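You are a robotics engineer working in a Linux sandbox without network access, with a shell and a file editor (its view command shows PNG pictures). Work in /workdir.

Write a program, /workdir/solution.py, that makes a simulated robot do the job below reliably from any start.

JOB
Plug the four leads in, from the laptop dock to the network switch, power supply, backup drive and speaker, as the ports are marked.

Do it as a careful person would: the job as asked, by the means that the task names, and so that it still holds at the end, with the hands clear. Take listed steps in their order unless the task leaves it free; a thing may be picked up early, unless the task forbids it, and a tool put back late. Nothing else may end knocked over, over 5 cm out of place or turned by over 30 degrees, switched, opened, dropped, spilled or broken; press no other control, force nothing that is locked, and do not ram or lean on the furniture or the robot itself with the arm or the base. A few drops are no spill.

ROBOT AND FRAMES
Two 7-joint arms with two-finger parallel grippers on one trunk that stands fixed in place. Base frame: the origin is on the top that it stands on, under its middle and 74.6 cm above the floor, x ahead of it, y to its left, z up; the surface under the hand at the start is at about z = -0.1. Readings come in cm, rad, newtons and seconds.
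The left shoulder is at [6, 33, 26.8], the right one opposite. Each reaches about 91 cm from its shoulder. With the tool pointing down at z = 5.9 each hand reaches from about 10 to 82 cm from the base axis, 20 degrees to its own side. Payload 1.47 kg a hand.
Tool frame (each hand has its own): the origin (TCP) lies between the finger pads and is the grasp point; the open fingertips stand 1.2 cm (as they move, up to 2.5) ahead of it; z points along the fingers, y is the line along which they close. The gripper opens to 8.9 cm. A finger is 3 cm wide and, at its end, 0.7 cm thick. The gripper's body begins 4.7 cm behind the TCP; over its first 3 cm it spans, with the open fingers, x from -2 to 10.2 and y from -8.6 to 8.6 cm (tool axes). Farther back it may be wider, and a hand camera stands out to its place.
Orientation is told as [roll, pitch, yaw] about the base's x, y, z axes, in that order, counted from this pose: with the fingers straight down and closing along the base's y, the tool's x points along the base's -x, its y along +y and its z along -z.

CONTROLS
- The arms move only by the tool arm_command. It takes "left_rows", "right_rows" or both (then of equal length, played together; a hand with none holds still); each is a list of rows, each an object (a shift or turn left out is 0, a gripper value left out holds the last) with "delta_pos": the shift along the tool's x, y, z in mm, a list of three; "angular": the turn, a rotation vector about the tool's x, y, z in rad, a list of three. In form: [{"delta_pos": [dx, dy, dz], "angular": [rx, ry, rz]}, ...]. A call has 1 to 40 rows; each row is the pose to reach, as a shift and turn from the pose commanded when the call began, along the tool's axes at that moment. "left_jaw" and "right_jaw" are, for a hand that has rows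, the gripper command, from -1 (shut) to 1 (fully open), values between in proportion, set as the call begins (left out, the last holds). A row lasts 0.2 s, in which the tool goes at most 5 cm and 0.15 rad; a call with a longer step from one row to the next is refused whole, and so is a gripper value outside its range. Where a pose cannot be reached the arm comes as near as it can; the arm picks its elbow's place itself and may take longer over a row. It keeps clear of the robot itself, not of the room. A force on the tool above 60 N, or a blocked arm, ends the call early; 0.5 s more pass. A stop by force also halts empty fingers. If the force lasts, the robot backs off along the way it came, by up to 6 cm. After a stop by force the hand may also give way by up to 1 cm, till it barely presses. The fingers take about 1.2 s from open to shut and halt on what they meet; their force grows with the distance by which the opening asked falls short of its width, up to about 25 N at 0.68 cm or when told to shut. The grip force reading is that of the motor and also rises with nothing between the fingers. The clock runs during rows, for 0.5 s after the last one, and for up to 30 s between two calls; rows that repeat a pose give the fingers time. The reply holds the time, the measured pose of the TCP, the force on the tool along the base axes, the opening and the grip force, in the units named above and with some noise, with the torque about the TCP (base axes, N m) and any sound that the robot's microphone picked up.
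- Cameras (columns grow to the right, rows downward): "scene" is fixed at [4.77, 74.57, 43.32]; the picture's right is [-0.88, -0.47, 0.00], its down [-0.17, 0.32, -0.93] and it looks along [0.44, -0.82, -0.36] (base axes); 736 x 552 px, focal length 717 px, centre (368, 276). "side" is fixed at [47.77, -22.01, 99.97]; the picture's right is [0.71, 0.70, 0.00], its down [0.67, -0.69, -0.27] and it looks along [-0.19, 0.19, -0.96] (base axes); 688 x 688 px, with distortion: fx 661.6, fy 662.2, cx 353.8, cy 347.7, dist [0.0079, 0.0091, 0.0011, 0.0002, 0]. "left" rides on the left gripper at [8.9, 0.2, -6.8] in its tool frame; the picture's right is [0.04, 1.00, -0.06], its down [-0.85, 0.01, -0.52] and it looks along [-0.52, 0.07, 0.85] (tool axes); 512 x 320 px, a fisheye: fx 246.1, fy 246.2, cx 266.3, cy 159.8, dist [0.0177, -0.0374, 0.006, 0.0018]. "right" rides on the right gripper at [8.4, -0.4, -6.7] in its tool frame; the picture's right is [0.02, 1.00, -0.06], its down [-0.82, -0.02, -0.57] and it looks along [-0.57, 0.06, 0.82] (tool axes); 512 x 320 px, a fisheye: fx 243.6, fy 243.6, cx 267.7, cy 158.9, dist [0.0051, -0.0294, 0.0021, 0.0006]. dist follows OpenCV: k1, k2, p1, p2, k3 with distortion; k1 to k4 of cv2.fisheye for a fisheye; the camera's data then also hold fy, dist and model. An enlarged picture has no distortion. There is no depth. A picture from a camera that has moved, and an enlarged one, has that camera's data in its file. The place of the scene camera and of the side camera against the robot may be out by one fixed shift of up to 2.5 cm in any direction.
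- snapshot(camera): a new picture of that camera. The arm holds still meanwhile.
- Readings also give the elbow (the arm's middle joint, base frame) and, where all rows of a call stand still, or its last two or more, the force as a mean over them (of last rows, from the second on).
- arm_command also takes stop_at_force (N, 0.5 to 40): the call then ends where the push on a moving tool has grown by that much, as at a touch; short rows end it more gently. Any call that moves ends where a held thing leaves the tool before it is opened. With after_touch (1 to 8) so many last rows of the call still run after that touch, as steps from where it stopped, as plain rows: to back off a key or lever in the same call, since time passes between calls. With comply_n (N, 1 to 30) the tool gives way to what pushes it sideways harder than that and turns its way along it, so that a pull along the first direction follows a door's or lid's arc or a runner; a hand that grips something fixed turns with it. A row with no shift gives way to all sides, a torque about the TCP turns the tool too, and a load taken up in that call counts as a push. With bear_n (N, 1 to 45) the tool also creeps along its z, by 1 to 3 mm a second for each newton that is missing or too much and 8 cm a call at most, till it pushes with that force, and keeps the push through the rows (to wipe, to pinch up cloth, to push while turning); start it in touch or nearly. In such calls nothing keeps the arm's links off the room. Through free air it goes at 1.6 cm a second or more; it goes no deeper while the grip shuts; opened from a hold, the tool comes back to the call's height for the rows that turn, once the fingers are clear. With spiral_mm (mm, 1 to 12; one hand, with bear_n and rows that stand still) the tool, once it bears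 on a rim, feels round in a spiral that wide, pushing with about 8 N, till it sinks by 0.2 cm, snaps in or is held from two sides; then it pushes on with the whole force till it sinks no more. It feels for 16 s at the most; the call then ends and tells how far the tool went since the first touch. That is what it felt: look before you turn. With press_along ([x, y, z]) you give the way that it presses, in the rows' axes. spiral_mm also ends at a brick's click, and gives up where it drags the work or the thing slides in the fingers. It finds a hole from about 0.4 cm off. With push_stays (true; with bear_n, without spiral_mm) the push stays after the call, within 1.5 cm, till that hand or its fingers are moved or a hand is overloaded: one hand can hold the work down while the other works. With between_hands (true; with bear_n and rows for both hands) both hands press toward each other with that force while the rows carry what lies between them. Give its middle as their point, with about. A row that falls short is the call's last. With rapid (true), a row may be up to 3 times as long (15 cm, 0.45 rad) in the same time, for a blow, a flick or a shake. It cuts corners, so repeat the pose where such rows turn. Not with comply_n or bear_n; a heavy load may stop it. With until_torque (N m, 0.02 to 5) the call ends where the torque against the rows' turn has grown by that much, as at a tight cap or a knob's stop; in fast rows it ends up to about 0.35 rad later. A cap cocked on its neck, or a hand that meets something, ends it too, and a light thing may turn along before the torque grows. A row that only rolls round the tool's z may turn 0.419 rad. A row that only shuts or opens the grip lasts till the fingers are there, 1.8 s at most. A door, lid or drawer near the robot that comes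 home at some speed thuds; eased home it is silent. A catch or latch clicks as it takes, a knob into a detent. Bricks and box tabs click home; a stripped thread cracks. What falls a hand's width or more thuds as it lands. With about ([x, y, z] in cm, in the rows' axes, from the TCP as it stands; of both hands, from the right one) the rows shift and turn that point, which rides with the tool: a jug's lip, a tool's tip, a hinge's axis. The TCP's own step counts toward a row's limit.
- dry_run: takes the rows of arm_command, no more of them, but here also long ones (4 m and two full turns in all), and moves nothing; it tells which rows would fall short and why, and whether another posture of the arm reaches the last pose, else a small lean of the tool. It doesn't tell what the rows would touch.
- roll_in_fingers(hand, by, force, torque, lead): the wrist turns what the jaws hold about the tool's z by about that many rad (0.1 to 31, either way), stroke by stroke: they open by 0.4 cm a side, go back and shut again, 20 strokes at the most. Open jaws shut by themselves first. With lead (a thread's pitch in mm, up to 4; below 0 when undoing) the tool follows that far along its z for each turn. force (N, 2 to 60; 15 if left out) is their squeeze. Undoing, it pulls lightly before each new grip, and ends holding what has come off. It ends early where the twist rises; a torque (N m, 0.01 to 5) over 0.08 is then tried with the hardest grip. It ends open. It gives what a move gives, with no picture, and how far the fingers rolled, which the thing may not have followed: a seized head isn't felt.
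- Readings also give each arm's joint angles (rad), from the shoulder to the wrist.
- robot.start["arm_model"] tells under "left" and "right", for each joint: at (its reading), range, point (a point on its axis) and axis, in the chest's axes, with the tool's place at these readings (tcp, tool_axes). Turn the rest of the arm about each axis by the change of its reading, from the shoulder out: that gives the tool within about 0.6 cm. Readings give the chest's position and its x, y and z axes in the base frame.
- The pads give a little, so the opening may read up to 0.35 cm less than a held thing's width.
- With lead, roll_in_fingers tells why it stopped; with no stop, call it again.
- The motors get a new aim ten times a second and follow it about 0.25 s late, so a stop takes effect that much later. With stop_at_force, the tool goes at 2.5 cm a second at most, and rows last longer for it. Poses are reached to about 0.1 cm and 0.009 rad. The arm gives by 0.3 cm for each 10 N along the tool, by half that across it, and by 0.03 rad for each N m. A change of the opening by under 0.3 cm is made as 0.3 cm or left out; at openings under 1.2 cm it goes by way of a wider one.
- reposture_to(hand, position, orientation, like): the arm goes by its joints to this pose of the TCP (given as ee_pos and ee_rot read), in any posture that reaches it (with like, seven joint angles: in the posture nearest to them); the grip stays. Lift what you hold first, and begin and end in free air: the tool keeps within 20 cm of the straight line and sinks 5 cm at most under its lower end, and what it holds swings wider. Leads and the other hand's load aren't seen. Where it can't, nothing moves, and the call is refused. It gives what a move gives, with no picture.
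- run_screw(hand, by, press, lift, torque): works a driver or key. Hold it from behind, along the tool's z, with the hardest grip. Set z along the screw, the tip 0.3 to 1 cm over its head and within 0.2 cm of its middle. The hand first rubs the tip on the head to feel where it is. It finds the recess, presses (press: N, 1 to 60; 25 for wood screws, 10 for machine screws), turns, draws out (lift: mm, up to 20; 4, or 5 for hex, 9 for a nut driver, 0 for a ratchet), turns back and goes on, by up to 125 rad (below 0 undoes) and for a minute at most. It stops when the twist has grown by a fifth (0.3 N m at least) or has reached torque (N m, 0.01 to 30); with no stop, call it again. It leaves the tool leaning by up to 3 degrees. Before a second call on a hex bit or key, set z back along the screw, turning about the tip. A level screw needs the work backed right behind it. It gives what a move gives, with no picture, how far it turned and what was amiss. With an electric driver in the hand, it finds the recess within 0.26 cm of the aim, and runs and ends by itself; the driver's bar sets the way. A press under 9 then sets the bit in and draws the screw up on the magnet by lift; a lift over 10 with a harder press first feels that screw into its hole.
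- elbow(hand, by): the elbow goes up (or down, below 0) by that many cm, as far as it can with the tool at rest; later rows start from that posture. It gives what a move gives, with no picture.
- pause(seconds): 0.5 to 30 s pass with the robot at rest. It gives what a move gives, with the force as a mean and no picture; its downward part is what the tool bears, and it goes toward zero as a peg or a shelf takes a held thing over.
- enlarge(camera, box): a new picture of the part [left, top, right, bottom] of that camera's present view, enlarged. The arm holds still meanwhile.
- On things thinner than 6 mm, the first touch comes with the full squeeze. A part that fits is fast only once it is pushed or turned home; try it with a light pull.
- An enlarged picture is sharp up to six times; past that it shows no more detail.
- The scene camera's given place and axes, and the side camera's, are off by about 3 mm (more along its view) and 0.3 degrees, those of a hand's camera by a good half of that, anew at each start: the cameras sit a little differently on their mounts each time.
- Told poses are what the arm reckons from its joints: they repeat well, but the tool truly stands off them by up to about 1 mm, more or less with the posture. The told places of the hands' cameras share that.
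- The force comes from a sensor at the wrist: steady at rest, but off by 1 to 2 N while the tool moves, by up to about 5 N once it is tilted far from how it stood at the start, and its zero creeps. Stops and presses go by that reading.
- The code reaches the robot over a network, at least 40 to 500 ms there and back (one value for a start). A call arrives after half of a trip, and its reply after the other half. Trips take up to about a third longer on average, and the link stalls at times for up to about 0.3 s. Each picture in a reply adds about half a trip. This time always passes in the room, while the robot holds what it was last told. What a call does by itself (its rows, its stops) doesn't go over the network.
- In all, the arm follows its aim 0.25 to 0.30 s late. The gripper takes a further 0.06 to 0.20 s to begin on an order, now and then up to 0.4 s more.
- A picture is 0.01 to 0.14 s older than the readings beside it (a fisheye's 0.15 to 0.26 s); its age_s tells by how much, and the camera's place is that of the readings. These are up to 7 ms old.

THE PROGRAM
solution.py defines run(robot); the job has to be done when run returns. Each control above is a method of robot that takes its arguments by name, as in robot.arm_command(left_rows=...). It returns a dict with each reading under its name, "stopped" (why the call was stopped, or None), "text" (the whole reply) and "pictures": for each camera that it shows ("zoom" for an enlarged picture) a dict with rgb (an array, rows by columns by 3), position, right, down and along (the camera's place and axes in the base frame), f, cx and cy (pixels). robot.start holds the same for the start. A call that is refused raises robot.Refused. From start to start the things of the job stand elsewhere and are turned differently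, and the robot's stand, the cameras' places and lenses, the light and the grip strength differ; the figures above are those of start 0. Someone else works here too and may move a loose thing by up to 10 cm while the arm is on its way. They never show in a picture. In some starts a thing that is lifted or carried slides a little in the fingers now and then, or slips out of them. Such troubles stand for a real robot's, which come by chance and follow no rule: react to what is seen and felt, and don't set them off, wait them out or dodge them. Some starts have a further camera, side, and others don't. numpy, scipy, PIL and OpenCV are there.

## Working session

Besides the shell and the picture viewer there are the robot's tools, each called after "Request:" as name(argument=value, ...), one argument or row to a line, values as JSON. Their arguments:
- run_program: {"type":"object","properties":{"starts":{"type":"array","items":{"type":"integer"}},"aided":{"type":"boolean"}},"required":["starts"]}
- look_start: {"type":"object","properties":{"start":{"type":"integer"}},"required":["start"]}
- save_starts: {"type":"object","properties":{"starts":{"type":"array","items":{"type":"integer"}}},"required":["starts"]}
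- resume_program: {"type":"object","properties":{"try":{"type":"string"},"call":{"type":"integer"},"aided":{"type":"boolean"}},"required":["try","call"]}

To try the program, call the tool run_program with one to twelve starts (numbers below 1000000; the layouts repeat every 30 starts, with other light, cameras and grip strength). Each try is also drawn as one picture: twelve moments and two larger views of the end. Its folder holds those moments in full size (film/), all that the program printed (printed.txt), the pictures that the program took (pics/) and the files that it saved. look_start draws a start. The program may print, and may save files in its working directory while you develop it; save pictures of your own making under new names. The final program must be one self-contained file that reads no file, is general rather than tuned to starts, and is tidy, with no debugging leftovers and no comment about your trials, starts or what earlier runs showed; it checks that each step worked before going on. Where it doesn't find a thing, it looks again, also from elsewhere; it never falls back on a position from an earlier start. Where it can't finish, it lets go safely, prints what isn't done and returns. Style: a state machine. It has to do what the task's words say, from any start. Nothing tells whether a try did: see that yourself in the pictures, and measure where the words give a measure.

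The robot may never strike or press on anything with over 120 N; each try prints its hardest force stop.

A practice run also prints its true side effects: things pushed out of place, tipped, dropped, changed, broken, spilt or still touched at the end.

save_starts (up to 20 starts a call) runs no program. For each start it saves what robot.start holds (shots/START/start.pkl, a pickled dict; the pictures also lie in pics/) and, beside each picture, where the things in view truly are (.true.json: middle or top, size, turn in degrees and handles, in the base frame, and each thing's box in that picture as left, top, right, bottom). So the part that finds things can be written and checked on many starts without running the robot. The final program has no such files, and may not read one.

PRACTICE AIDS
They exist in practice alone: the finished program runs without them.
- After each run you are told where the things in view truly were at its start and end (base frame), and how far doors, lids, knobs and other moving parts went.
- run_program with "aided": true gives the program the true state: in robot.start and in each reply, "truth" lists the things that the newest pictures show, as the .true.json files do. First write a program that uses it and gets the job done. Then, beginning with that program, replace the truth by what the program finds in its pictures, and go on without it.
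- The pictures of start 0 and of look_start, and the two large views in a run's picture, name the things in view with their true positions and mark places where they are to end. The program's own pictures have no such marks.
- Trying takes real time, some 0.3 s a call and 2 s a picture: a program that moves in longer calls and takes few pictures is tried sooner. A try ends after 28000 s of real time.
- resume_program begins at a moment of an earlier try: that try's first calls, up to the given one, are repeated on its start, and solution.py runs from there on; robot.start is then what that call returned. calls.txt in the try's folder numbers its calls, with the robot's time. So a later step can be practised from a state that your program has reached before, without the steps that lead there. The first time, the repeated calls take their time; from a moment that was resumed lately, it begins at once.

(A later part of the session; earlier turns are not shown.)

Request:
run_program(
  starts=[202,173,174,175,176,177,179],
)

```text
start 202: the program ran to its end; ended at 925 s after 486 calls; force stops 0; side effects: none; picture: runs/038_start202/film.png
truly, at the start (base frame, cm): network lead middle [45.2, 6.7, 2.5]; network plug middle [60.3, -3.9, 0.5], turned -63.0 degrees; network plug middle [46.6, 24.4, 0.5], turned -65.0 degrees; power lead middle [36.7, 10.9, 0.4]; power plug middle [46.4, 4.0, 0.4], turned -119.0 degrees; power plug middle [40.7, 13.4, 0.5], turned -123.0 degrees; drive lead middle [31.8, -10.6, 0.1]; drive plug middle [39.7, -12.3, 0.3], turned -154.0 degrees; drive plug middle [32.3, -21.2, 0.3], turned -149.0 degrees; sound lead middle [31.0, -13.4, 0.1]; sound plug middle [42.9, -1.3, 0.4], turned -147.0 degrees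; sound plug middle [41.5, -27.1, 0.4], turned -69.0 degrees
truly, at the end (base frame, cm): network lead middle [39.6, 13.4, 2.0]; network plug middle [47.9, 1.6, 2.8], turned -89.0 degrees; network plug middle [47.5, 32.9, 2.8], turned -90.0 degrees; power lead middle [42.9, 13.3, 3.1]; power plug middle [47.6, 6.0, 2.8], turned 91.0 degrees; power plug middle [47.4, 18.4, 2.8], turned 91.0 degrees; drive lead middle [40.5, -13.6, 1.6]; drive plug middle [47.7, -7.2, 2.8], turned -89.0 degrees; drive plug middle [47.8, -19.7, 2.7], turned -88.0 degrees; sound lead middle [35.5, -19.2, 0.9]; sound plug middle [48.0, -2.8, 2.8], turned -89.0 degrees; sound plug middle [48.4, -34.1, 2.8], turned -89.0 degrees
F.n.nFFFFFF.p.F.p.d.dF.s.s
free_plug: the fingers came down on something x3; free_plug: the power lead caught on the way; pick: the fingers came down on something; END t 925 cpu 105; WANT 47.8,1.5 47.4,33.0 47.5,6.1 47.4,18.5 47.6,-7.3 47.7,-19.7 47.9,-2.9 48.3,-34.1 z2.9 x1

start 173: the program ran to its end; ended at 824 s after 473 calls; force stops 0; side effects: none; picture: runs/038_start173/film.png
truly, at the start (base frame, cm): network lead middle [26.1, 14.5, -0.2]; network plug middle [41.2, -2.2, 0.2], turned -91.0 degrees; network plug middle [34.1, 25.5, 0.2], turned -112.0 degrees; power lead middle [28.9, 14.1, -0.1]; power plug middle [29.3, 6.1, 0.2], turned -143.0 degrees; power plug middle [39.0, 11.5, 0.2], turned -104.0 degrees; drive lead middle [26.8, -14.2, 0.0]; drive plug middle [27.7, -4.3, 0.1], turned -30.0 degrees; drive plug middle [36.1, -16.7, 0.1], turned -123.0 degrees; sound lead middle [30.1, -20.2, -0.1]; sound plug middle [38.5, -12.5, 0.2], turned -145.0 degrees; sound plug middle [43.8, -37.5, 0.2], turned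 -139.0 degrees
truly, at the end (base frame, cm): network lead middle [31.2, 15.4, 0.6]; network plug middle [44.4, 0.5, 2.6], turned -87.0 degrees; network plug middle [42.6, 31.8, 2.6], turned -86.0 degrees; power lead middle [36.3, 10.5, 1.3]; power plug middle [43.9, 4.9, 2.6], turned -86.0 degrees; power plug middle [43.1, 17.3, 2.7], turned -86.0 degrees; drive lead middle [37.8, -15.2, 1.1]; drive plug middle [44.7, -8.3, 2.6], turned -86.0 degrees; drive plug middle [45.4, -20.6, 2.6], turned -86.0 degrees; sound lead middle [33.5, -20.1, 0.5]; sound plug middle [44.8, -3.8, 2.6], turned -87.0 degrees; sound plug middle [46.6, -35.1, 2.6], turned -86.0 degrees
.nFF.nF.p.p.d.dF.sF.sRs
free_plug: there is no room to take the network lead; END t 824 cpu 67; WANT 44.1,0.4 42.4,31.7 43.7,4.9 43.0,17.3 44.5,-8.3 45.3,-20.7 44.6,-3.9 46.5,-35.1 z2.7 x1

start 174: the program ran to its end; ended at 763 s after 399 calls; force stops 1, the hardest at 72 N; side effects: none; picture: runs/038_start174/film.png
truly, at the start (base frame, cm): network lead middle [29.6, 17.9, -0.1]; network plug middle [32.9, 1.8, 0.3], turned -61.0 degrees; network plug middle [46.0, 30.9, 0.3], turned -135.0 degrees; power lead middle [33.1, 13.8, -0.1]; power plug middle [42.4, 7.2, 0.2], turned -118.0 degrees; power plug middle [37.7, 19.8, 0.2], turned -101.0 degrees; drive lead middle [30.0, -7.9, -0.1]; drive plug middle [42.1, -5.3, 0.1], turned -95.0 degrees; drive plug middle [29.6, -17.3, 0.1], turned -145.0 degrees; sound lead middle [32.7, -13.8, 0.0]; sound plug middle [46.4, 1.2, 0.2], turned -97.0 degrees; sound plug middle [45.3, -29.3, 0.2], turned -108.0 degrees
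truly, at the end (base frame, cm): network lead middle [34.7, 18.0, 0.6]; network plug middle [47.7, 2.2, 2.6], turned -89.0 degrees; network plug middle [47.3, 33.6, 2.6], turned -89.0 degrees; power lead middle [40.1, 12.2, 1.7]; power plug middle [47.4, 6.7, 2.6], turned -90.0 degrees; power plug middle [47.2, 19.1, 2.7], turned -89.0 degrees; drive lead middle [40.4, -13.5, 1.2]; drive plug middle [47.5, -6.5, 2.6], turned -89.0 degrees; drive plug middle [47.7, -19.0, 2.6], turned -87.0 degrees; sound lead middle [35.9, -19.5, 0.5]; sound plug middle [47.8, -2.1, 2.6], turned -89.0 degrees; sound plug middle [48.2, -33.4, 2.6], turned -89.0 degrees
.s.F.sRs.nF.n.p.p..dF.d
pick: the hand did not get over the lead; carry: the drive plug did not get to its port; END t 762 cpu 65; WANT 47.5,2.3 47.1,33.6 47.2,6.7 47.1,19.1 47.6,-6.5 47.8,-18.9 47.9,-2.1 48.3,-33.5 z2.7 x1

start 175: the program ran to its end; ended at 1212 s after 689 calls; force stops 0; side effects: none; picture: runs/038_start175/film.png
truly, at the start (base frame, cm): network lead middle [19.9, 5.3, 0.1]; network plug middle [36.8, -9.7, 0.5], turned -52.0 degrees; network plug middle [19.4, 23.6, 0.5], turned -59.0 degrees; power lead middle [31.5, 10.5, 0.1]; power plug middle [37.6, 8.3, 0.4], turned -26.0 degrees; power plug middle [35.3, 21.2, 0.4], turned -69.0 degrees; drive lead middle [42.6, -24.2, 0.1]; drive plug middle [45.5, -19.3, 0.3], turned -83.0 degrees; drive plug middle [53.3, -25.3, 0.3], turned -62.0 degrees; sound lead middle [35.4, -21.2, 0.1]; sound plug middle [44.7, -6.7, 0.4], turned -87.0 degrees; sound plug middle [50.8, -36.9, 0.4], turned -88.0 degrees
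truly, at the end (base frame, cm): network lead middle [29.9, 12.7, 0.8]; network plug middle [45.6, -1.0, 2.8], turned -76.0 degrees; network plug middle [38.1, 29.4, 2.8], turned -76.0 degrees; power lead middle [36.0, 6.7, 1.4]; power plug middle [44.3, 3.2, 2.8], turned -75.0 degrees; power plug middle [41.3, 15.3, 2.9], turned -76.0 degrees; drive lead middle [38.1, -20.5, 1.7]; drive plug middle [50.1, -21.5, 2.8], turned -82.0 degrees; drive plug middle [37.2, -19.0, 0.4], turned -51.0 degrees; sound lead middle [38.3, -22.5, 0.8]; sound plug middle [46.7, -5.2, 2.8], turned -76.0 degrees; sound plug middle [54.3, -35.6, 2.8], turned -76.0 degrees
.nRCFF.n.p.p.dFFF.s.sRs.F.FFFFFFFFFF
regrip: the hand did not get round the network plug; free_plug: the fingers came down on something x10; sight_plug: the network plug is not where it was seen; free_plug: the drive lead caught on the way x2; pick: the fingers came down on something x2; Not done: the drive lead is not plugged into the laptop dock.; END t 1212 cpu 116; WANT 45.3,-1.0 37.9,29.3 44.2,3.2 41.2,15.2 47.2,-9.6 50.2,-21.6 46.5,-5.2 54.1,-35.5 z2.9 x1

start 176: the program ran to its end; ended at 1217 s after 699 calls; force stops 0; side effects: none; picture: runs/038_start176/film.png
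truly, at the start (base frame, cm): network lead middle [22.5, 35.8, -0.3]; network plug middle [37.7, 19.2, 0.1], turned -118.0 degrees; network plug middle [29.7, 51.3, 0.1], turned -121.0 degrees; power lead middle [28.7, 32.8, -0.3]; power plug middle [37.7, 29.3, 0.1], turned -82.0 degrees; power plug middle [34.9, 38.0, 0.1], turned -93.0 degrees; drive lead middle [34.5, -0.1, -0.3]; drive plug middle [36.8, 4.2, 0.0], turned -122.0 degrees; drive plug middle [45.0, -6.0, 0.0], turned -90.0 degrees; sound lead middle [27.8, -5.8, -0.3]; sound plug middle [40.2, 10.5, 0.1], turned -103.0 degrees; sound plug middle [37.7, -20.5, 0.1], turned -54.0 degrees
truly, at the end (base frame, cm): network lead middle [27.3, 30.1, 0.0]; network plug middle [45.5, 18.9, 2.5], turned -86.0 degrees; network plug middle [31.7, 47.0, 0.1], turned -90.0 degrees; power lead middle [37.0, 28.7, 1.4]; power plug middle [44.9, 23.2, 2.4], turned -85.0 degrees; power plug middle [43.8, 35.6, 2.4], turned -85.0 degrees; drive lead middle [39.4, 3.7, 1.1]; drive plug middle [46.0, 10.1, 2.4], turned -85.0 degrees; drive plug middle [47.0, -2.3, 2.4], turned -85.0 degrees; sound lead middle [34.7, -2.5, 0.4]; sound plug middle [45.9, 14.5, 2.4], turned -85.0 degrees; sound plug middle [48.6, -16.7, 2.4], turned -85.0 degrees
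.nCFCFCF.p.p.dF.d.sRsCF.s
sight_plug: the network plug is not where it was seen x5; free_plug: the fingers came down on something x2; sight_plug: the sound plug is not where it was seen x2; Not done: the network lead is not plugged into the network switch.; END t 1217 cpu 86; WANT 45.2,18.8 42.6,50.0 44.7,23.2 43.6,35.5 45.7,10.1 46.9,-2.3 45.8,14.5 48.4,-16.7 z2.5 x1

start 177: the program ran to its end; ended at 460 s after 259 calls; force stops 0; side effects: none; picture: runs/038_start177/film.png
truly, at the start (base frame, cm): network lead middle [27.3, 22.1, -0.1]; network plug middle [42.3, 4.6, 0.3], turned -90.0 degrees; network plug middle [33.2, 40.2, 0.3], turned -118.0 degrees; power lead middle [31.9, 18.4, 0.0]; power plug middle [42.3, 13.1, 0.3], turned -112.0 degrees; power plug middle [35.7, 24.6, 0.3], turned -87.0 degrees; drive lead middle [38.1, -14.3, -0.1]; drive plug middle [40.7, -2.0, 0.2], turned -25.0 degrees; drive plug middle [43.7, -17.9, 0.2], turned -19.0 degrees; sound lead middle [25.7, -19.7, -0.1]; sound plug middle [34.8, -4.6, 0.3], turned -64.0 degrees; sound plug middle [41.0, -32.7, 0.3], turned -100.0 degrees
truly, at the end (base frame, cm): network lead middle [28.9, 17.4, 0.6]; network plug middle [45.0, 5.9, 2.7], turned -75.0 degrees; network plug middle [37.1, 36.2, 2.7], turned -75.0 degrees; power lead middle [35.1, 14.2, 1.5]; power plug middle [43.6, 10.1, 2.7], turned -76.0 degrees; power plug middle [40.4, 22.1, 2.7], turned -75.0 degrees; drive lead middle [41.5, -9.3, 1.2]; drive plug middle [46.9, -2.6, 2.7], turned -76.0 degrees; drive plug middle [50.0, -14.6, 2.7], turned -75.0 degrees; sound lead middle [38.4, -15.6, 0.6]; sound plug middle [46.1, 1.7, 2.7], turned -75.0 degrees; sound plug middle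 [54.0, -28.6, 2.7], turned -75.0 degrees
.n.n.p.p.d.d.s.sRs
END t 460 cpu 38; WANT 44.8,5.9 36.9,36.2 43.4,10.2 40.3,22.1 46.8,-2.7 50.0,-14.7 46.0,1.7 54.0,-28.7 z2.8 x1

start 179: the program ran to its end; ended at 78 s after 58 calls; force stops 0; side effects: none; picture: runs/038_start179/film.png
truly, at the start (base frame, cm): network lead middle [20.5, 19.0, -0.2]; network plug middle [31.4, -1.1, 0.1], turned -126.0 degrees; network plug middle [34.1, 33.2, 0.1], turned -85.0 degrees; power lead middle [35.0, 24.1, -0.3]; power plug middle [39.2, 15.3, 0.1], turned -114.0 degrees; power plug middle [44.3, 26.6, 0.1], turned -114.0 degrees; drive lead middle [26.3, 3.7, -0.3]; drive plug middle [35.2, 7.5, 0.0], turned -106.0 degrees; drive plug middle [31.7, -4.4, 0.0], turned -106.0 degrees; sound lead middle [22.8, -7.3, -0.2]; sound plug middle [41.7, 5.4, 0.1], turned -115.0 degrees; sound plug middle [28.7, -23.1, 0.1], turned -115.0 degrees
truly, at the end (base frame, cm): network lead middle [20.5, 19.0, -0.2]; network plug middle [31.4, -1.1, 0.1], turned -126.0 degrees; network plug middle [34.1, 33.2, 0.1], turned -85.0 degrees; power lead middle [35.0, 24.1, -0.3]; power plug middle [39.2, 15.3, 0.1], turned -114.0 degrees; power plug middle [44.3, 26.6, 0.1], turned -114.0 degrees; drive lead middle [26.3, 3.7, -0.3]; drive plug middle [35.2, 7.5, 0.0], turned -106.0 degrees; drive plug middle [31.7, -4.4, 0.0], turned -106.0 degrees; sound lead middle [22.8, -7.3, -0.2]; sound plug middle [41.7, 5.4, 0.1], turned -115.0 degrees; sound plug middle [28.7, -23.1, 0.1], turned -115.0 degrees

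read_ports: not all ports could be read; Not done: the ports were not found, so no lead is plugged in.; END t 78 cpu 24 x1
```

```bash
cd /workdir && ls && wc -l parts/*.py dev/spy.py && cat parts/p6_job.py
```

```text
build.sh
dev
old
out
parts
pics
runs
shots
solution.py
start0
  217 parts/p1_geometry.py
  146 parts/p2_ports.py
  240 parts/p3_plugs.py
  168 parts/p4_hand.py
  150 parts/p5_desk.py
  502 parts/p6_job.py
   73 dev/spy.py
 1496 total
# -------------------------------------------------------------------- the job

class State(Enum):
    GET_READY = auto()
    READ_PORTS = auto()
    TAKE_STOCK = auto()
    FIND_PLUG = auto()
    FOLLOW_CORD = auto()
    GAUGE_PORT = auto()
    CHECK_BELOW = auto()
    SIGHT_PLUG = auto()
    FREE_PLUG = auto()
    PICK = auto()
    CARRY = auto()
    ENTER_PORT = auto()
    PUSH_HOME = auto()
    CHECK_SEAT = auto()
    REGRIP = auto()
    RECOVER = auto()
    WITHDRAW = auto()
    DONE = auto()


TRIES = 8                   # for a port, in each round
ROUNDS = 3
PLAY = 1.0                  # of the open fingers round what they take
SKIM = 0.06                 # the fingers lengthen by this as they shut
ENTERED = 0.55              # a tip's depth from which it is surely in the port
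TOUCH = 3.5
GENTLE_PUSH = 10
PUSHES = 18, 26, 34, 42


class Job:
    """The state machine: each state is a method that returns the next state."""

    def __init__(self, robot):
        self.robot = robot
        self.hands = [Hand(robot, name) for name in ("left", "right")]
        self.hand = self.hands[0]       # the one at work; the other rests
        self.desk = None
        self.port = self.plug = self.grip = None        # those being worked with
        self.taken_at = None            # the pose in which the hand took what it holds
        self.awkward = []               # places at which taking a plug failed
        self.mistaken = []              # places at which a closer look showed no plug
        self.unchecked = []             # ports to be looked at
        self.brought_forward = []       # leads that lay in another one's way
        self.round = 1

    def run(self):
        state = State.GET_READY
        while state is not State.DONE:
            try:
                state = getattr(self, state.name.lower())()
            except (Setback, self.robot.Refused) as trouble:
                print(f"{state.name.lower()}: {trouble}")
                state = self.after_setback(state)
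        self.report()

    def after_setback(self, state):
        if state is State.WITHDRAW:
            return State.DONE
        if self.desk is None:
            return State.WITHDRAW
        return State.TAKE_STOCK if state is State.RECOVER else State.RECOVER

    def report(self):
        if self.desk is None:
            print("Not done: the ports were not found, so no lead is plugged in.")
            return
        for port in self.desk.ports:
            if not port.plugged:
                print(f"Not done: the {port.lead.name} lead is not plugged into the {port.device}.")

    # ---- moving the hands

    def use(self, hand, posture=FOLDED):
        if hand is not self.hand or posture is not hand.posture:
            self.travel(self.hand.rest)
            self.hand.take_posture(FOLDED)
            self.hand = hand
            hand.take_posture(posture)
        return hand

    def nearest_hands(self, *points):
        return sorted(self.hands, key=lambda hand: max(level_distance(points, SHOULDERS[hand.name])))

    def choose_hand(self, *poses):
        """Put the nearest hand that reaches these poses to work; False if neither does."""
        hands = self.nearest_hands(*poses)
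        postures = [FOLDED, UNFOLDED] if min(stretch(hand, poses[0]) for hand in hands) > -3 else [FOLDED]
        return any(self.use(hand, posture).reaches(*poses) for posture in postures for hand in hands)

    def travel(self, pose, opening=FULL_OPENING):
        """Take the empty hand to a pose, or as near as it gets."""
        hand = self.hand
        if self.desk is None:
            return hand.move(pose, opening=opening)
        points = hand_points(FULL_OPENING) if min(opening, hand.opening) > 8 else opening_hand()
        return hand.move(*self.desk.route(hand.pose, pose, points), opening=opening)

    def look_from(self, point, yaw, slant, distance):
        """Bring the camera over a point; where that is out of reach, it looks from farther back."""
        hand, desk = self.hand, self.desk
        behind_dock = desk.local(point)[0] - DOCK_SIZE[0]
        if behind_dock > 0:         # what lies there shows only along the backs of the devices
            point = point + (0.7 - behind_dock) * ahead(desk.yaw)
            yaw = desk.yaw + np.copysign(np.pi / 2, SHOULDERS[hand.name][1]) * (-1 if hand.posture is FOLDED else 1)
        lean = max(slant - 0.55, 0)
        poses = [desk.viewpoint(hand, point, yaw, slant + back, distance, lean + back) for back in (0, 0.15, 0.3)]
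        self.travel(next((pose for pose in poses if hand.posture is UNFOLDED or stretch(hand, pose) < 0), poses[-1]))

    def straddle(self, pose, width):
        """Lower the fingers to this pose, astride something of that width."""
        if not self.travel(self.desk.room_over(pose, 3), width + PLAY):
            raise Setback("the hand did not get over the lead")
        self.hand.set_opening(width + PLAY)
        return self.hand.move(pose, step=0.24, guard=2 * TOUCH)

    def shut_on(self, narrowest, widest):
        self.hand.set_opening(0)
        self.taken_at = self.hand.pose
        if not narrowest < self.hand.opening < widest:
            raise Setback(f"the fingers shut to {self.hand.opening} cm")

    def reach_down(self, pose, width):
        """Set the fingers on the desk at this pose, astride something of that width."""
        hand = self.hand
        if self.straddle(shifted(pose, 0.7 * UP), width):
            hand.move(shifted(pose, -0.6 * UP), step=0.1, guard=TOUCH)
        over_desk = hand.pose[2] + SKIM - pose[2]
        if over_desk > 0.2:
            raise Setback("the fingers came down on something")
        self.desk.felt(self.desk.height + over_desk)
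        hand.shift(SKIM * UP)

    def pinch(self, pose, width):
        self.awkward.append(from_tool(pose, FINGERTIPS))
        self.reach_down(pose, width)
        self.shut_on(max(width - 0.3, 0.1), width + 0.45)

    def lay_down(self, *way):
        if not self.hand.move(*way, step=0.5, guard=8):
            raise Setback(f"the {self.port.lead.name} lead caught on the way")
        self.release()
        self.awkward.clear()

    def release(self):
        """Open the fingers a little and draw them out upward, till they have room to open fully."""
        hand = self.hand
        if self.taken_at is not None:
            hand.set_opening(hand.opening + PLAY + 0.2)
            self.taken_at = None
        hand.move(self.desk.room_over(hand.pose, 5 if hand.pose[2] < self.desk.height + 8 else 0), step=1.2)

    # ---- the states

    def get_ready(self):
        for hand in self.hands:
            hand.take_posture(UNFOLDED)
        for hand in self.hands:
            hand.take_posture(FOLDED)
            hand.calibrate()
        return State.READ_PORTS

    def read_ports(self):
        """Go along the row of devices until both ports of every lead are read."""
        ports = []

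        def row_at(y):
            mouths = np.array([port.mouth for port in ports])
            if len(ports) < 2 or np.ptp(mouths[:, 1]) < 8:
                return 45.0
            return np.clip(np.polyval(np.polyfit(mouths[:, 1], mouths[:, 0], 1), y), 33, 58)

        for y in (-7, -24, 12, 32, 50, 41, 22, 3, -16, -25, -2):
            hand = self.use(self.hands[y < 0])
            self.travel(make_pose([row_at(y) - 7, y, 19.5], 0.0, 0.15))
            for aside in (y - 11, y, y + 11):
                for port in find_ports(hand.look([row_at(aside), aside, 3.5], 8)):
                    rivals = [p for p in ports if level_distance(p.mouth, port.mouth) < 3]
                    if all(port.match > rival.match for rival in rivals):
                        ports = [p for p in ports if p not in rivals] + [port]
            pairs = [sorted((p for p in ports if p.lead is lead), key=lambda p: -p.match)[:2] for lead in LEADS]
            if all(len(pair) == 2 for pair in pairs):
                self.desk = Desk(pairs)
                return State.TAKE_STOCK
        raise Setback("not all ports could be read")

    def waiting(self):
        return [port for port in self.desk.ports if not port.plugged and port.tries < TRIES * self.round]

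    def take_stock(self):
        """Go on with the leads.  All ports are looked over after each round, and when a plug is heard to pop out."""
        along_the_row = sorted(self.desk.ports, key=lambda port: port.mouth[1])
        for hand in self.hands:
            if "pop" in hand.heard:
                hand.heard.clear()
                self.unchecked = along_the_row
        if self.unchecked:
            self.port = self.unchecked.pop(0)
            return State.CHECK_SEAT
        if self.waiting():
            return State.FIND_PLUG
        if self.round == ROUNDS or self.round > 1 and all(port.plugged for port in along_the_row):
            return State.WITHDRAW
        self.round, self.unchecked = self.round + 1, along_the_row
        return State.TAKE_STOCK

    def lookouts(self, lead):
        """Spots to search, and how to look: before the lead's ports, then among the devices and farther off."""
        first, second = (port.mouth for port in sorted(self.desk.ends(lead), key=lambda port: port.plugged))
        across = unit(second - first)
        for before, inward, slant, distance in ((10, 4, 0.3, 33), (2, 2, 0.1, 33), (22, 6, 0.15, 33),
                                                (-10, 0, 0.4, 24), (-6, 0, 0.3, 26), (6, 15, 0.1, 33), (9, -8, 0.2, 33)):
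            for mouth in (first + inward * across, second - inward * across):
                yield self.desk.before(mouth, before), slant, distance

    def survey(self, spot, slant=0.2, distance=30):
        self.use(self.nearest_hands(spot)[0])
        self.look_from(spot, self.desk.yaw, slant, distance)
        return self.desk.chart(self.hand, spot, 15)

    def loose_plugs(self, lead, chart):
        """The lead's plugs that lie in the chart, each checked in a picture of its own."""
        desk, found = self.desk, []
        for guess in chart.plugs(lead)[:4]:
            is_mains = desk.local(guess.middle)[0] > 6 and lead.is_black
            if not is_mains:
                found += desk.chart(self.hand, guess.along(-0.8), 5.5).plugs(lead)
        for plug in found:
            plug.match -= 0.1 * sum(level_distance(plug.middle, place) < 1.5 for place in self.mistaken)
        return [plug for plug in found if plug.match > LIKELY]

    def find_plug(self):
        """Take the next lead that is not in yet, and choose one of its plugs and the port for it."""
        waiting = self.waiting()
        lead = waiting[0].lead
        waiting[0].tries += 1
        ports = [port for port in self.desk.ends(lead) if not port.plugged]
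        plugs = []
        for lookout in self.lookouts(lead):
            plugs = distinct(plugs + self.loose_plugs(lead, self.survey(*lookout)))[:len(ports)]
            if plugs and plugs[0].match > SURE:
                plugs = [plug for plug in plugs if plug.match > SURE]
                break
        if not plugs:
            self.take_up(waiting[0])
            return State.FOLLOW_CORD
        pairs = min((list(zip(order, plugs)) for order in permutations(ports)),
                    key=lambda pairs: sum(level_distance(port.mouth, plug.middle) ** 2 for port, plug in pairs))
        self.take_up(*min(pairs, key=lambda pair: (pair[0] not in waiting, ports.index(pair[0]))))
        return State.GAUGE_PORT

    def take_up(self, port, plug=None):
        self.port, self.plug, self.grip = port, plug, self.desk.grip_for(port, GRIPS, 0.3)

    def follow_cord(self):
        """A hidden plug must be where the cord from the other plug goes out of sight."""
        lead = self.port.lead
        start = next((plug_at(port) for port in self.desk.ends(lead) if port.plugged), None)
        for _ in range(5 if start else 0):
            cord = self.survey(self.desk.under(start.along(-8))).cord(start)
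            if len(cord) < 14:
                break
            start, self.plug = plug_ending(lead, cord[-10], cord[-6]), plug_ending(lead, cord[-1], cord[-5])
        if self.plug is None:
            raise Setback(f"no loose {lead.name} plug is to be seen")
        return State.FREE_PLUG

    def room_for_fingers(self):
        return self.desk.clearance(self.grip.pose(self.plug), hand_points(self.plug.lead.body[1] + PLAY))

    def gauge_port(self):
        """Choose the hand, and measure the port from near by with that hand's own camera."""
        port, plug = self.port, self.plug
        if (self.room_for_fingers() < 0 or abs(wrap(plug.yaw - port.yaw)) > 2.0
                or not self.choose_hand(self.grip.pose(plug), self.desk.seated_pose(port, self.grip))):
            return State.FREE_PLUG
        for turned in (0.0, 0.4, -0.4):
            self.look_from(port.mouth, port.yaw + turned, 0.72, 19)
            near = [seen for seen in find_ports(self.hand.look(port.mouth + UP, 4))
                    if seen.lead is port.lead and np.linalg.norm(seen.mouth - port.mouth) < 1.5]
            if near:
                port.mouth[:2] = near[0].mouth[:2]
                break
        return State.CHECK_BELOW

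    def check_below(self):
        """A lead with a plug on the desk below this port goes first, or it would be boxed in."""
        below = self.desk.before(self.port.mouth, 3)
        others = {port.lead for port in self.waiting()} - {self.port.lead, *self.brought_forward}
        chart = others and self.desk.chart(self.hand, below, 7)
        for lead in LEADS:
            if lead in others and any(plug.match > SURE and level_distance(plug.middle, below) < 4
                                      for plug in chart.plugs(lead)):
                self.brought_forward.append(lead)
                self.desk.ports.sort(key=lambda port: port.lead is not lead)
                return State.FIND_PLUG
        return State.SIGHT_PLUG

    def close_up(self):
        """Find the chosen plug anew from straight above, for it may have been moved."""
        for _ in range(3):
            last = self.plug
            self.look_from(last.middle, self.desk.yaw + np.clip(wrap(last.yaw - self.desk.yaw), -1.2, 1.2), 0.25, 18)
            chart = self.desk.chart(self.hand, last.along(-0.8), 5.5)
            plugs = chart.plugs(last.lead)
            if not plugs:
                break
            self.plug = max(plugs, key=lambda plug: plug.match - 0.05 * level_distance(plug.middle, last.middle))
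            if level_distance(self.plug.middle, last.middle) < 1.5 and abs(wrap(self.plug.yaw - last.yaw)) < 0.4:
                return chart
        self.mistaken.append(self.plug.middle)
        raise Setback(f"the {self.plug.lead.name} plug is not where it was seen")

    def sight_plug(self):
        """Go on to take the plug only if the fingers have room beside it."""
        chart = self.close_up()
        plug, width = self.plug, self.plug.lead.body[1]
        tips = from_tool(self.grip.pose(plug), FINGERTIPS)
        if (self.room_for_fingers() < 0.35
                or chart.clutter(plug.lead, tips, plug.yaw, FINGER_HALF + 0.1, width / 2 + 1.35) > 0.4
                or any(level_distance(plug.middle, place) < 1.0 for place in self.awkward)):
            return State.FREE_PLUG
        return State.PICK

    def holds(self, chart, cord):
        """Ways to pinch the plug or its cord that have room: cost, pose, length from the plug, width."""
        plug, desk = self.plug, self.desk
        ways = [(grip.pose(plug), 0.0, plug.lead.body[1]) for grip in (*GRIPS[:2], Grip(0.3, 0.12)) if plug.match]
        for k in range(3, min(len(cord) - 3, 36)):
            x, y, _ = cord[k - 3] - cord[k + 3]
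            yaw = np.arctan2(y, x)
            pose = make_pose(cord[k - 2:k + 3].mean(0) + UP * FINGER_END, yaw if abs(yaw) < 2.0 else wrap(yaw + np.pi))
            ways.append((pose, level_distance(plug.middle, plug.tail) + k * CORD_STEP, 2 * CORD_RADIUS))
        for pose, length, width in ways:
            tips = from_tool(pose, FINGERTIPS)
            if abs(pose[5]) < 2.2 and desk.clearance(pose, hand_points(width + PLAY)) > 0.4:
                footprint = np.array([FINGER_HALF, (width + PLAY) / 2 + FINGER_THICK])
                clutter = sum(chart.clutter(plug.lead, tips, pose[5], *footprint + rim, dark=0.7) for rim in (0.1, 0.4))
                failures = sum(level_distance(tips, place) < 1.5 for place in self.awkward)
                yield length + 30 * clutter + 15 * failures, pose, length, width

    def free_place(self, chart, cord, length):
        """Where to lay the plug: bare desk before its port, within the reach of its cord."""
        plug, desk = self.plug, self.desk
        tied = any(port.plugged for port in desk.ends(plug.lead))
        slack = 0.85 * (len(cord) * CORD_STEP - max(length - 2.4, 0))
        front = desk.before(self.port.mouth, 10)

        def cost(place):
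            strain = level_distance(place.along(-max(length, 2.4) - 1.5), cord[-1]) - slack
            return (6 * chart.clutter(plug.lead, place.middle, place.yaw, 3.2, 3.2)
                    + 6 * (1 - chart.read(chart.seen, place.middle[None])[0]) + 3 * tied * max(strain, 0)
                    + 3 * max(3.5 - level_distance(place.middle, plug.middle), 0)
                    + 0.3 * level_distance(place.middle, plug.middle) + 0.4 * level_distance(place.middle, front)
                    + 3 * cramp(self.grip.pose(place)) + abs(wrap(place.yaw - plug.yaw)) + 1.5 * abs(place.yaw - desk.yaw))

        places = [Plug(plug.lead, desk.before(self.port.mouth, before) + aside * leftward(desk.yaw), desk.yaw + turned, 1)
                  for before in range(7, 20, 2) for aside in range(-10, 13, 2) for turned in (-1.2, -0.8, -0.4, 0, 0.5)]
        return next(place for place in sorted(places, key=cost)
                    if desk.clearance(self.grip.pose(place), hand_points(3.0)) > 1.3)

    def free_plug(self):
        """Move a plug that cannot be taken as it lies to a free place, by its body or its cord."""
        desk, chart = self.desk, self.survey(self.plug.along(-4))
        self.plug = next((p for p in chart.plugs(self.plug.lead) if level_distance(p.middle, self.plug.middle) < 1.0), self.plug)
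        cord = chart.cord(self.plug)
        holds = sorted(self.holds(chart, cord), key=lambda hold: hold[0])
        for hand, (_, taking, length, width) in product(self.nearest_hands(self.plug.middle), holds):
            if not self.use(hand).reaches(taking):
                continue
            place = self.free_place(chart, cord, length)
            if length:
                reverse = np.pi * np.sign(taking[5]) * (ahead(taking[5]) @ (self.plug.middle - taking[:3]) < 0)
                laying = make_pose(place.along(-length) + UP * FINGER_END, np.clip(place.yaw + reverse, -2.0, 2.0))
            else:
                laying = pose_putting(to_tool(taking, desk.under(self.plug.middle)), place.middle, place.yaw, -taking[4])
            if hand.reaches(taking, laying):
                break
        else:
            self.mistaken.append(self.plug.middle)
            raise Setback(f"there is no room to take the {self.plug.lead.name} lead")
        self.pinch(taking, width)
        points = hand_points(width) if length else np.vstack([hand_points(width), to_tool(hand.pose, plug_points(self.plug))])
        over = shifted(laying, 1.5 * (ahead(place.yaw) + UP))
        self.lay_down(*desk.route(hand.pose, over, points, lowest=4.5), shifted(laying, 0.3 * UP))
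        return State.TAKE_STOCK

    def pick(self):
        plug, width = self.plug, self.grip.width(self.plug.lead)
        self.awkward.append(plug.middle)
        self.reach_down(self.grip.pose(plug), max(width, 1.0))
        self.shut_on(width - 0.2, width + 0.17)
        self.awkward.pop()
        return State.CARRY

    def carry(self):
        """Bring the plug's tip before the port."""
        hand, port, plug = self.hand, self.port, self.plug
        goal = shifted(self.desk.seated_pose(port, self.grip), -(port.lead.tip + 0.8) * ahead(port.yaw))
        points = np.vstack([hand_points(plug.lead.body[1]), to_tool(self.taken_at, plug_points(plug))])
        if not hand.move(*self.desk.route(hand.pose, goal, points), step=1.0, guard=8):
            raise Setback(f"the {plug.lead.name} plug did not get to its port")
        hand.move(goal)
        if hand.opening < self.grip.width(plug.lead) - 0.25:
            raise Setback(f"the {plug.lead.name} plug slipped from the fingers")
        return State.ENTER_PORT

    def tip(self):
        """The tip of the held plug, in the tool's frame."""
        port = self.port
        return to_tool(self.desk.seated_pose(port, self.grip), port.mouth + port.lead.tip * ahead(port.yaw))

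    def depth(self):
        return (from_tool(self.hand.pose, self.tip()) - self.port.mouth) @ ahead(self.port.yaw)

    def back_out(self, why):
        port = self.port
        outside = shifted(self.desk.seated_pose(port, self.grip), -(port.lead.tip + 1.0) * ahead(port.yaw))
        self.hand.move(outside, step=0.2, guard=35)
        raise Setback(f"the {port.lead.name} plug {why}")

    def enter_port(self):
        """Feel the tip into the port."""
        hand, inward, tip = self.hand, ahead(self.port.yaw), self.tip()
        hand.heard.discard("snap")
        hand.move(shifted(self.desk.seated_pose(self.port, self.grip), 0.3 * inward), step=0.1, guard=TOUCH)
        hand.ease_in(GENTLE_PUSH * inward, tip)
        found = "snap" in hand.heard or self.depth() > ENTERED or hand.feel_for_hole(GENTLE_PUSH * inward, tip)
        if not found and self.depth() < ENTERED:
            self.back_out("did not find its port")
        return State.PUSH_HOME

    def push_home(self):
        """Push ever harder until the plug snaps in.  Rocking it frees a plug that is held askew."""
        hand, port, grip = self.hand, self.port, self.grip
        inward, tip = ahead(port.yaw), self.tip()

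        def can_push():
            return grip.is_firm and hand.opening > 0.4 and self.depth() < port.lead.tip + 1.0

        if not grip.is_firm and "snap" not in hand.heard and self.depth() < port.lead.tip - 0.7:
            hand.press(GENTLE_PUSH * inward, tip, rock=grip.rock)
        for force in PUSHES:
            if not can_push():
                break
            hand.press(force * inward, tip)
            if force > PUSHES[0] and can_push() and "snap" not in hand.heard and not port.plugged:
                hand.press((force - 8) * inward, tip, rock=grip.rock)
            if "snap" in hand.heard or port.plugged and force > port.push:
                port.push = force
                break
        hand.shift(0.6 * inward, step=0.06, guard=TOUCH)        # the last bit; after its stop the arm eases off
        port.plugged |= "snap" in hand.heard
        if grip in SECOND_GRIPS and not port.plugged:
            self.back_out("did not go home")
        self.release()
        return State.TAKE_STOCK if grip in SECOND_GRIPS else State.CHECK_SEAT

    def check_seat(self):
        """Look at a port from above.  A plug counts as home only if it has both felt and looked so."""
        port, home = self.port, plug_at(self.port)
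        if level_distance(port.mouth, self.hand.pose) > 6:
            self.use(self.nearest_hands(port.mouth)[0])
        self.look_from(home.middle, port.yaw, 0.25, 18)
        standoff = self.desk.chart(self.hand, home.along(-1.5), 5.0, port).standoff(home)
        if standoff is None and not port.plugged or standoff is not None and standoff < 0.22 and port.plugged:
            return State.TAKE_STOCK
        self.plug = plug_at(port, standoff or 0.0)
        return State.REGRIP

    def regrip(self):
        """Take a plug that sits in its port by the boot, where the fingers can push on its shoulders."""
        port, (length, width, _) = self.port, self.port.lead.body
        self.grip = self.desk.grip_for(port, SECOND_GRIPS, 1.2)
        behind = self.plug.front - port.mouth - (length + 0.15 - self.grip.gap) * ahead(port.yaw)
        taking = shifted(self.desk.seated_pose(port, self.grip), behind)
        if not self.choose_hand(taking) or not self.straddle(taking, width):
            raise Setback(f"the hand did not get round the {port.lead.name} plug")
        was_plugged, port.plugged = port.plugged, False
        self.shut_on(0.2, width + 0.2)
        port.plugged = was_plugged
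        self.taken_at = shifted(taking, -6 * ahead(port.yaw) - 1.6 * UP)
        return State.ENTER_PORT

    def recover(self):
        """Lay down what the hand holds where it was taken, and lift the hand clear."""
        hand = self.hand
        if self.taken_at is not None and hand.opening > 0.2 and hand.pose[2] > self.taken_at[2] + 0.5:
            hand.move(*self.desk.route(hand.pose, shifted(self.taken_at, 0.2 * UP), hand_points(2.0)), step=1.0, guard=6)
        self.release()
        return State.TAKE_STOCK

    def withdraw(self):
        self.travel(self.hand.rest)
        return State.DONE


def run(robot):
    Job(robot).run()
```

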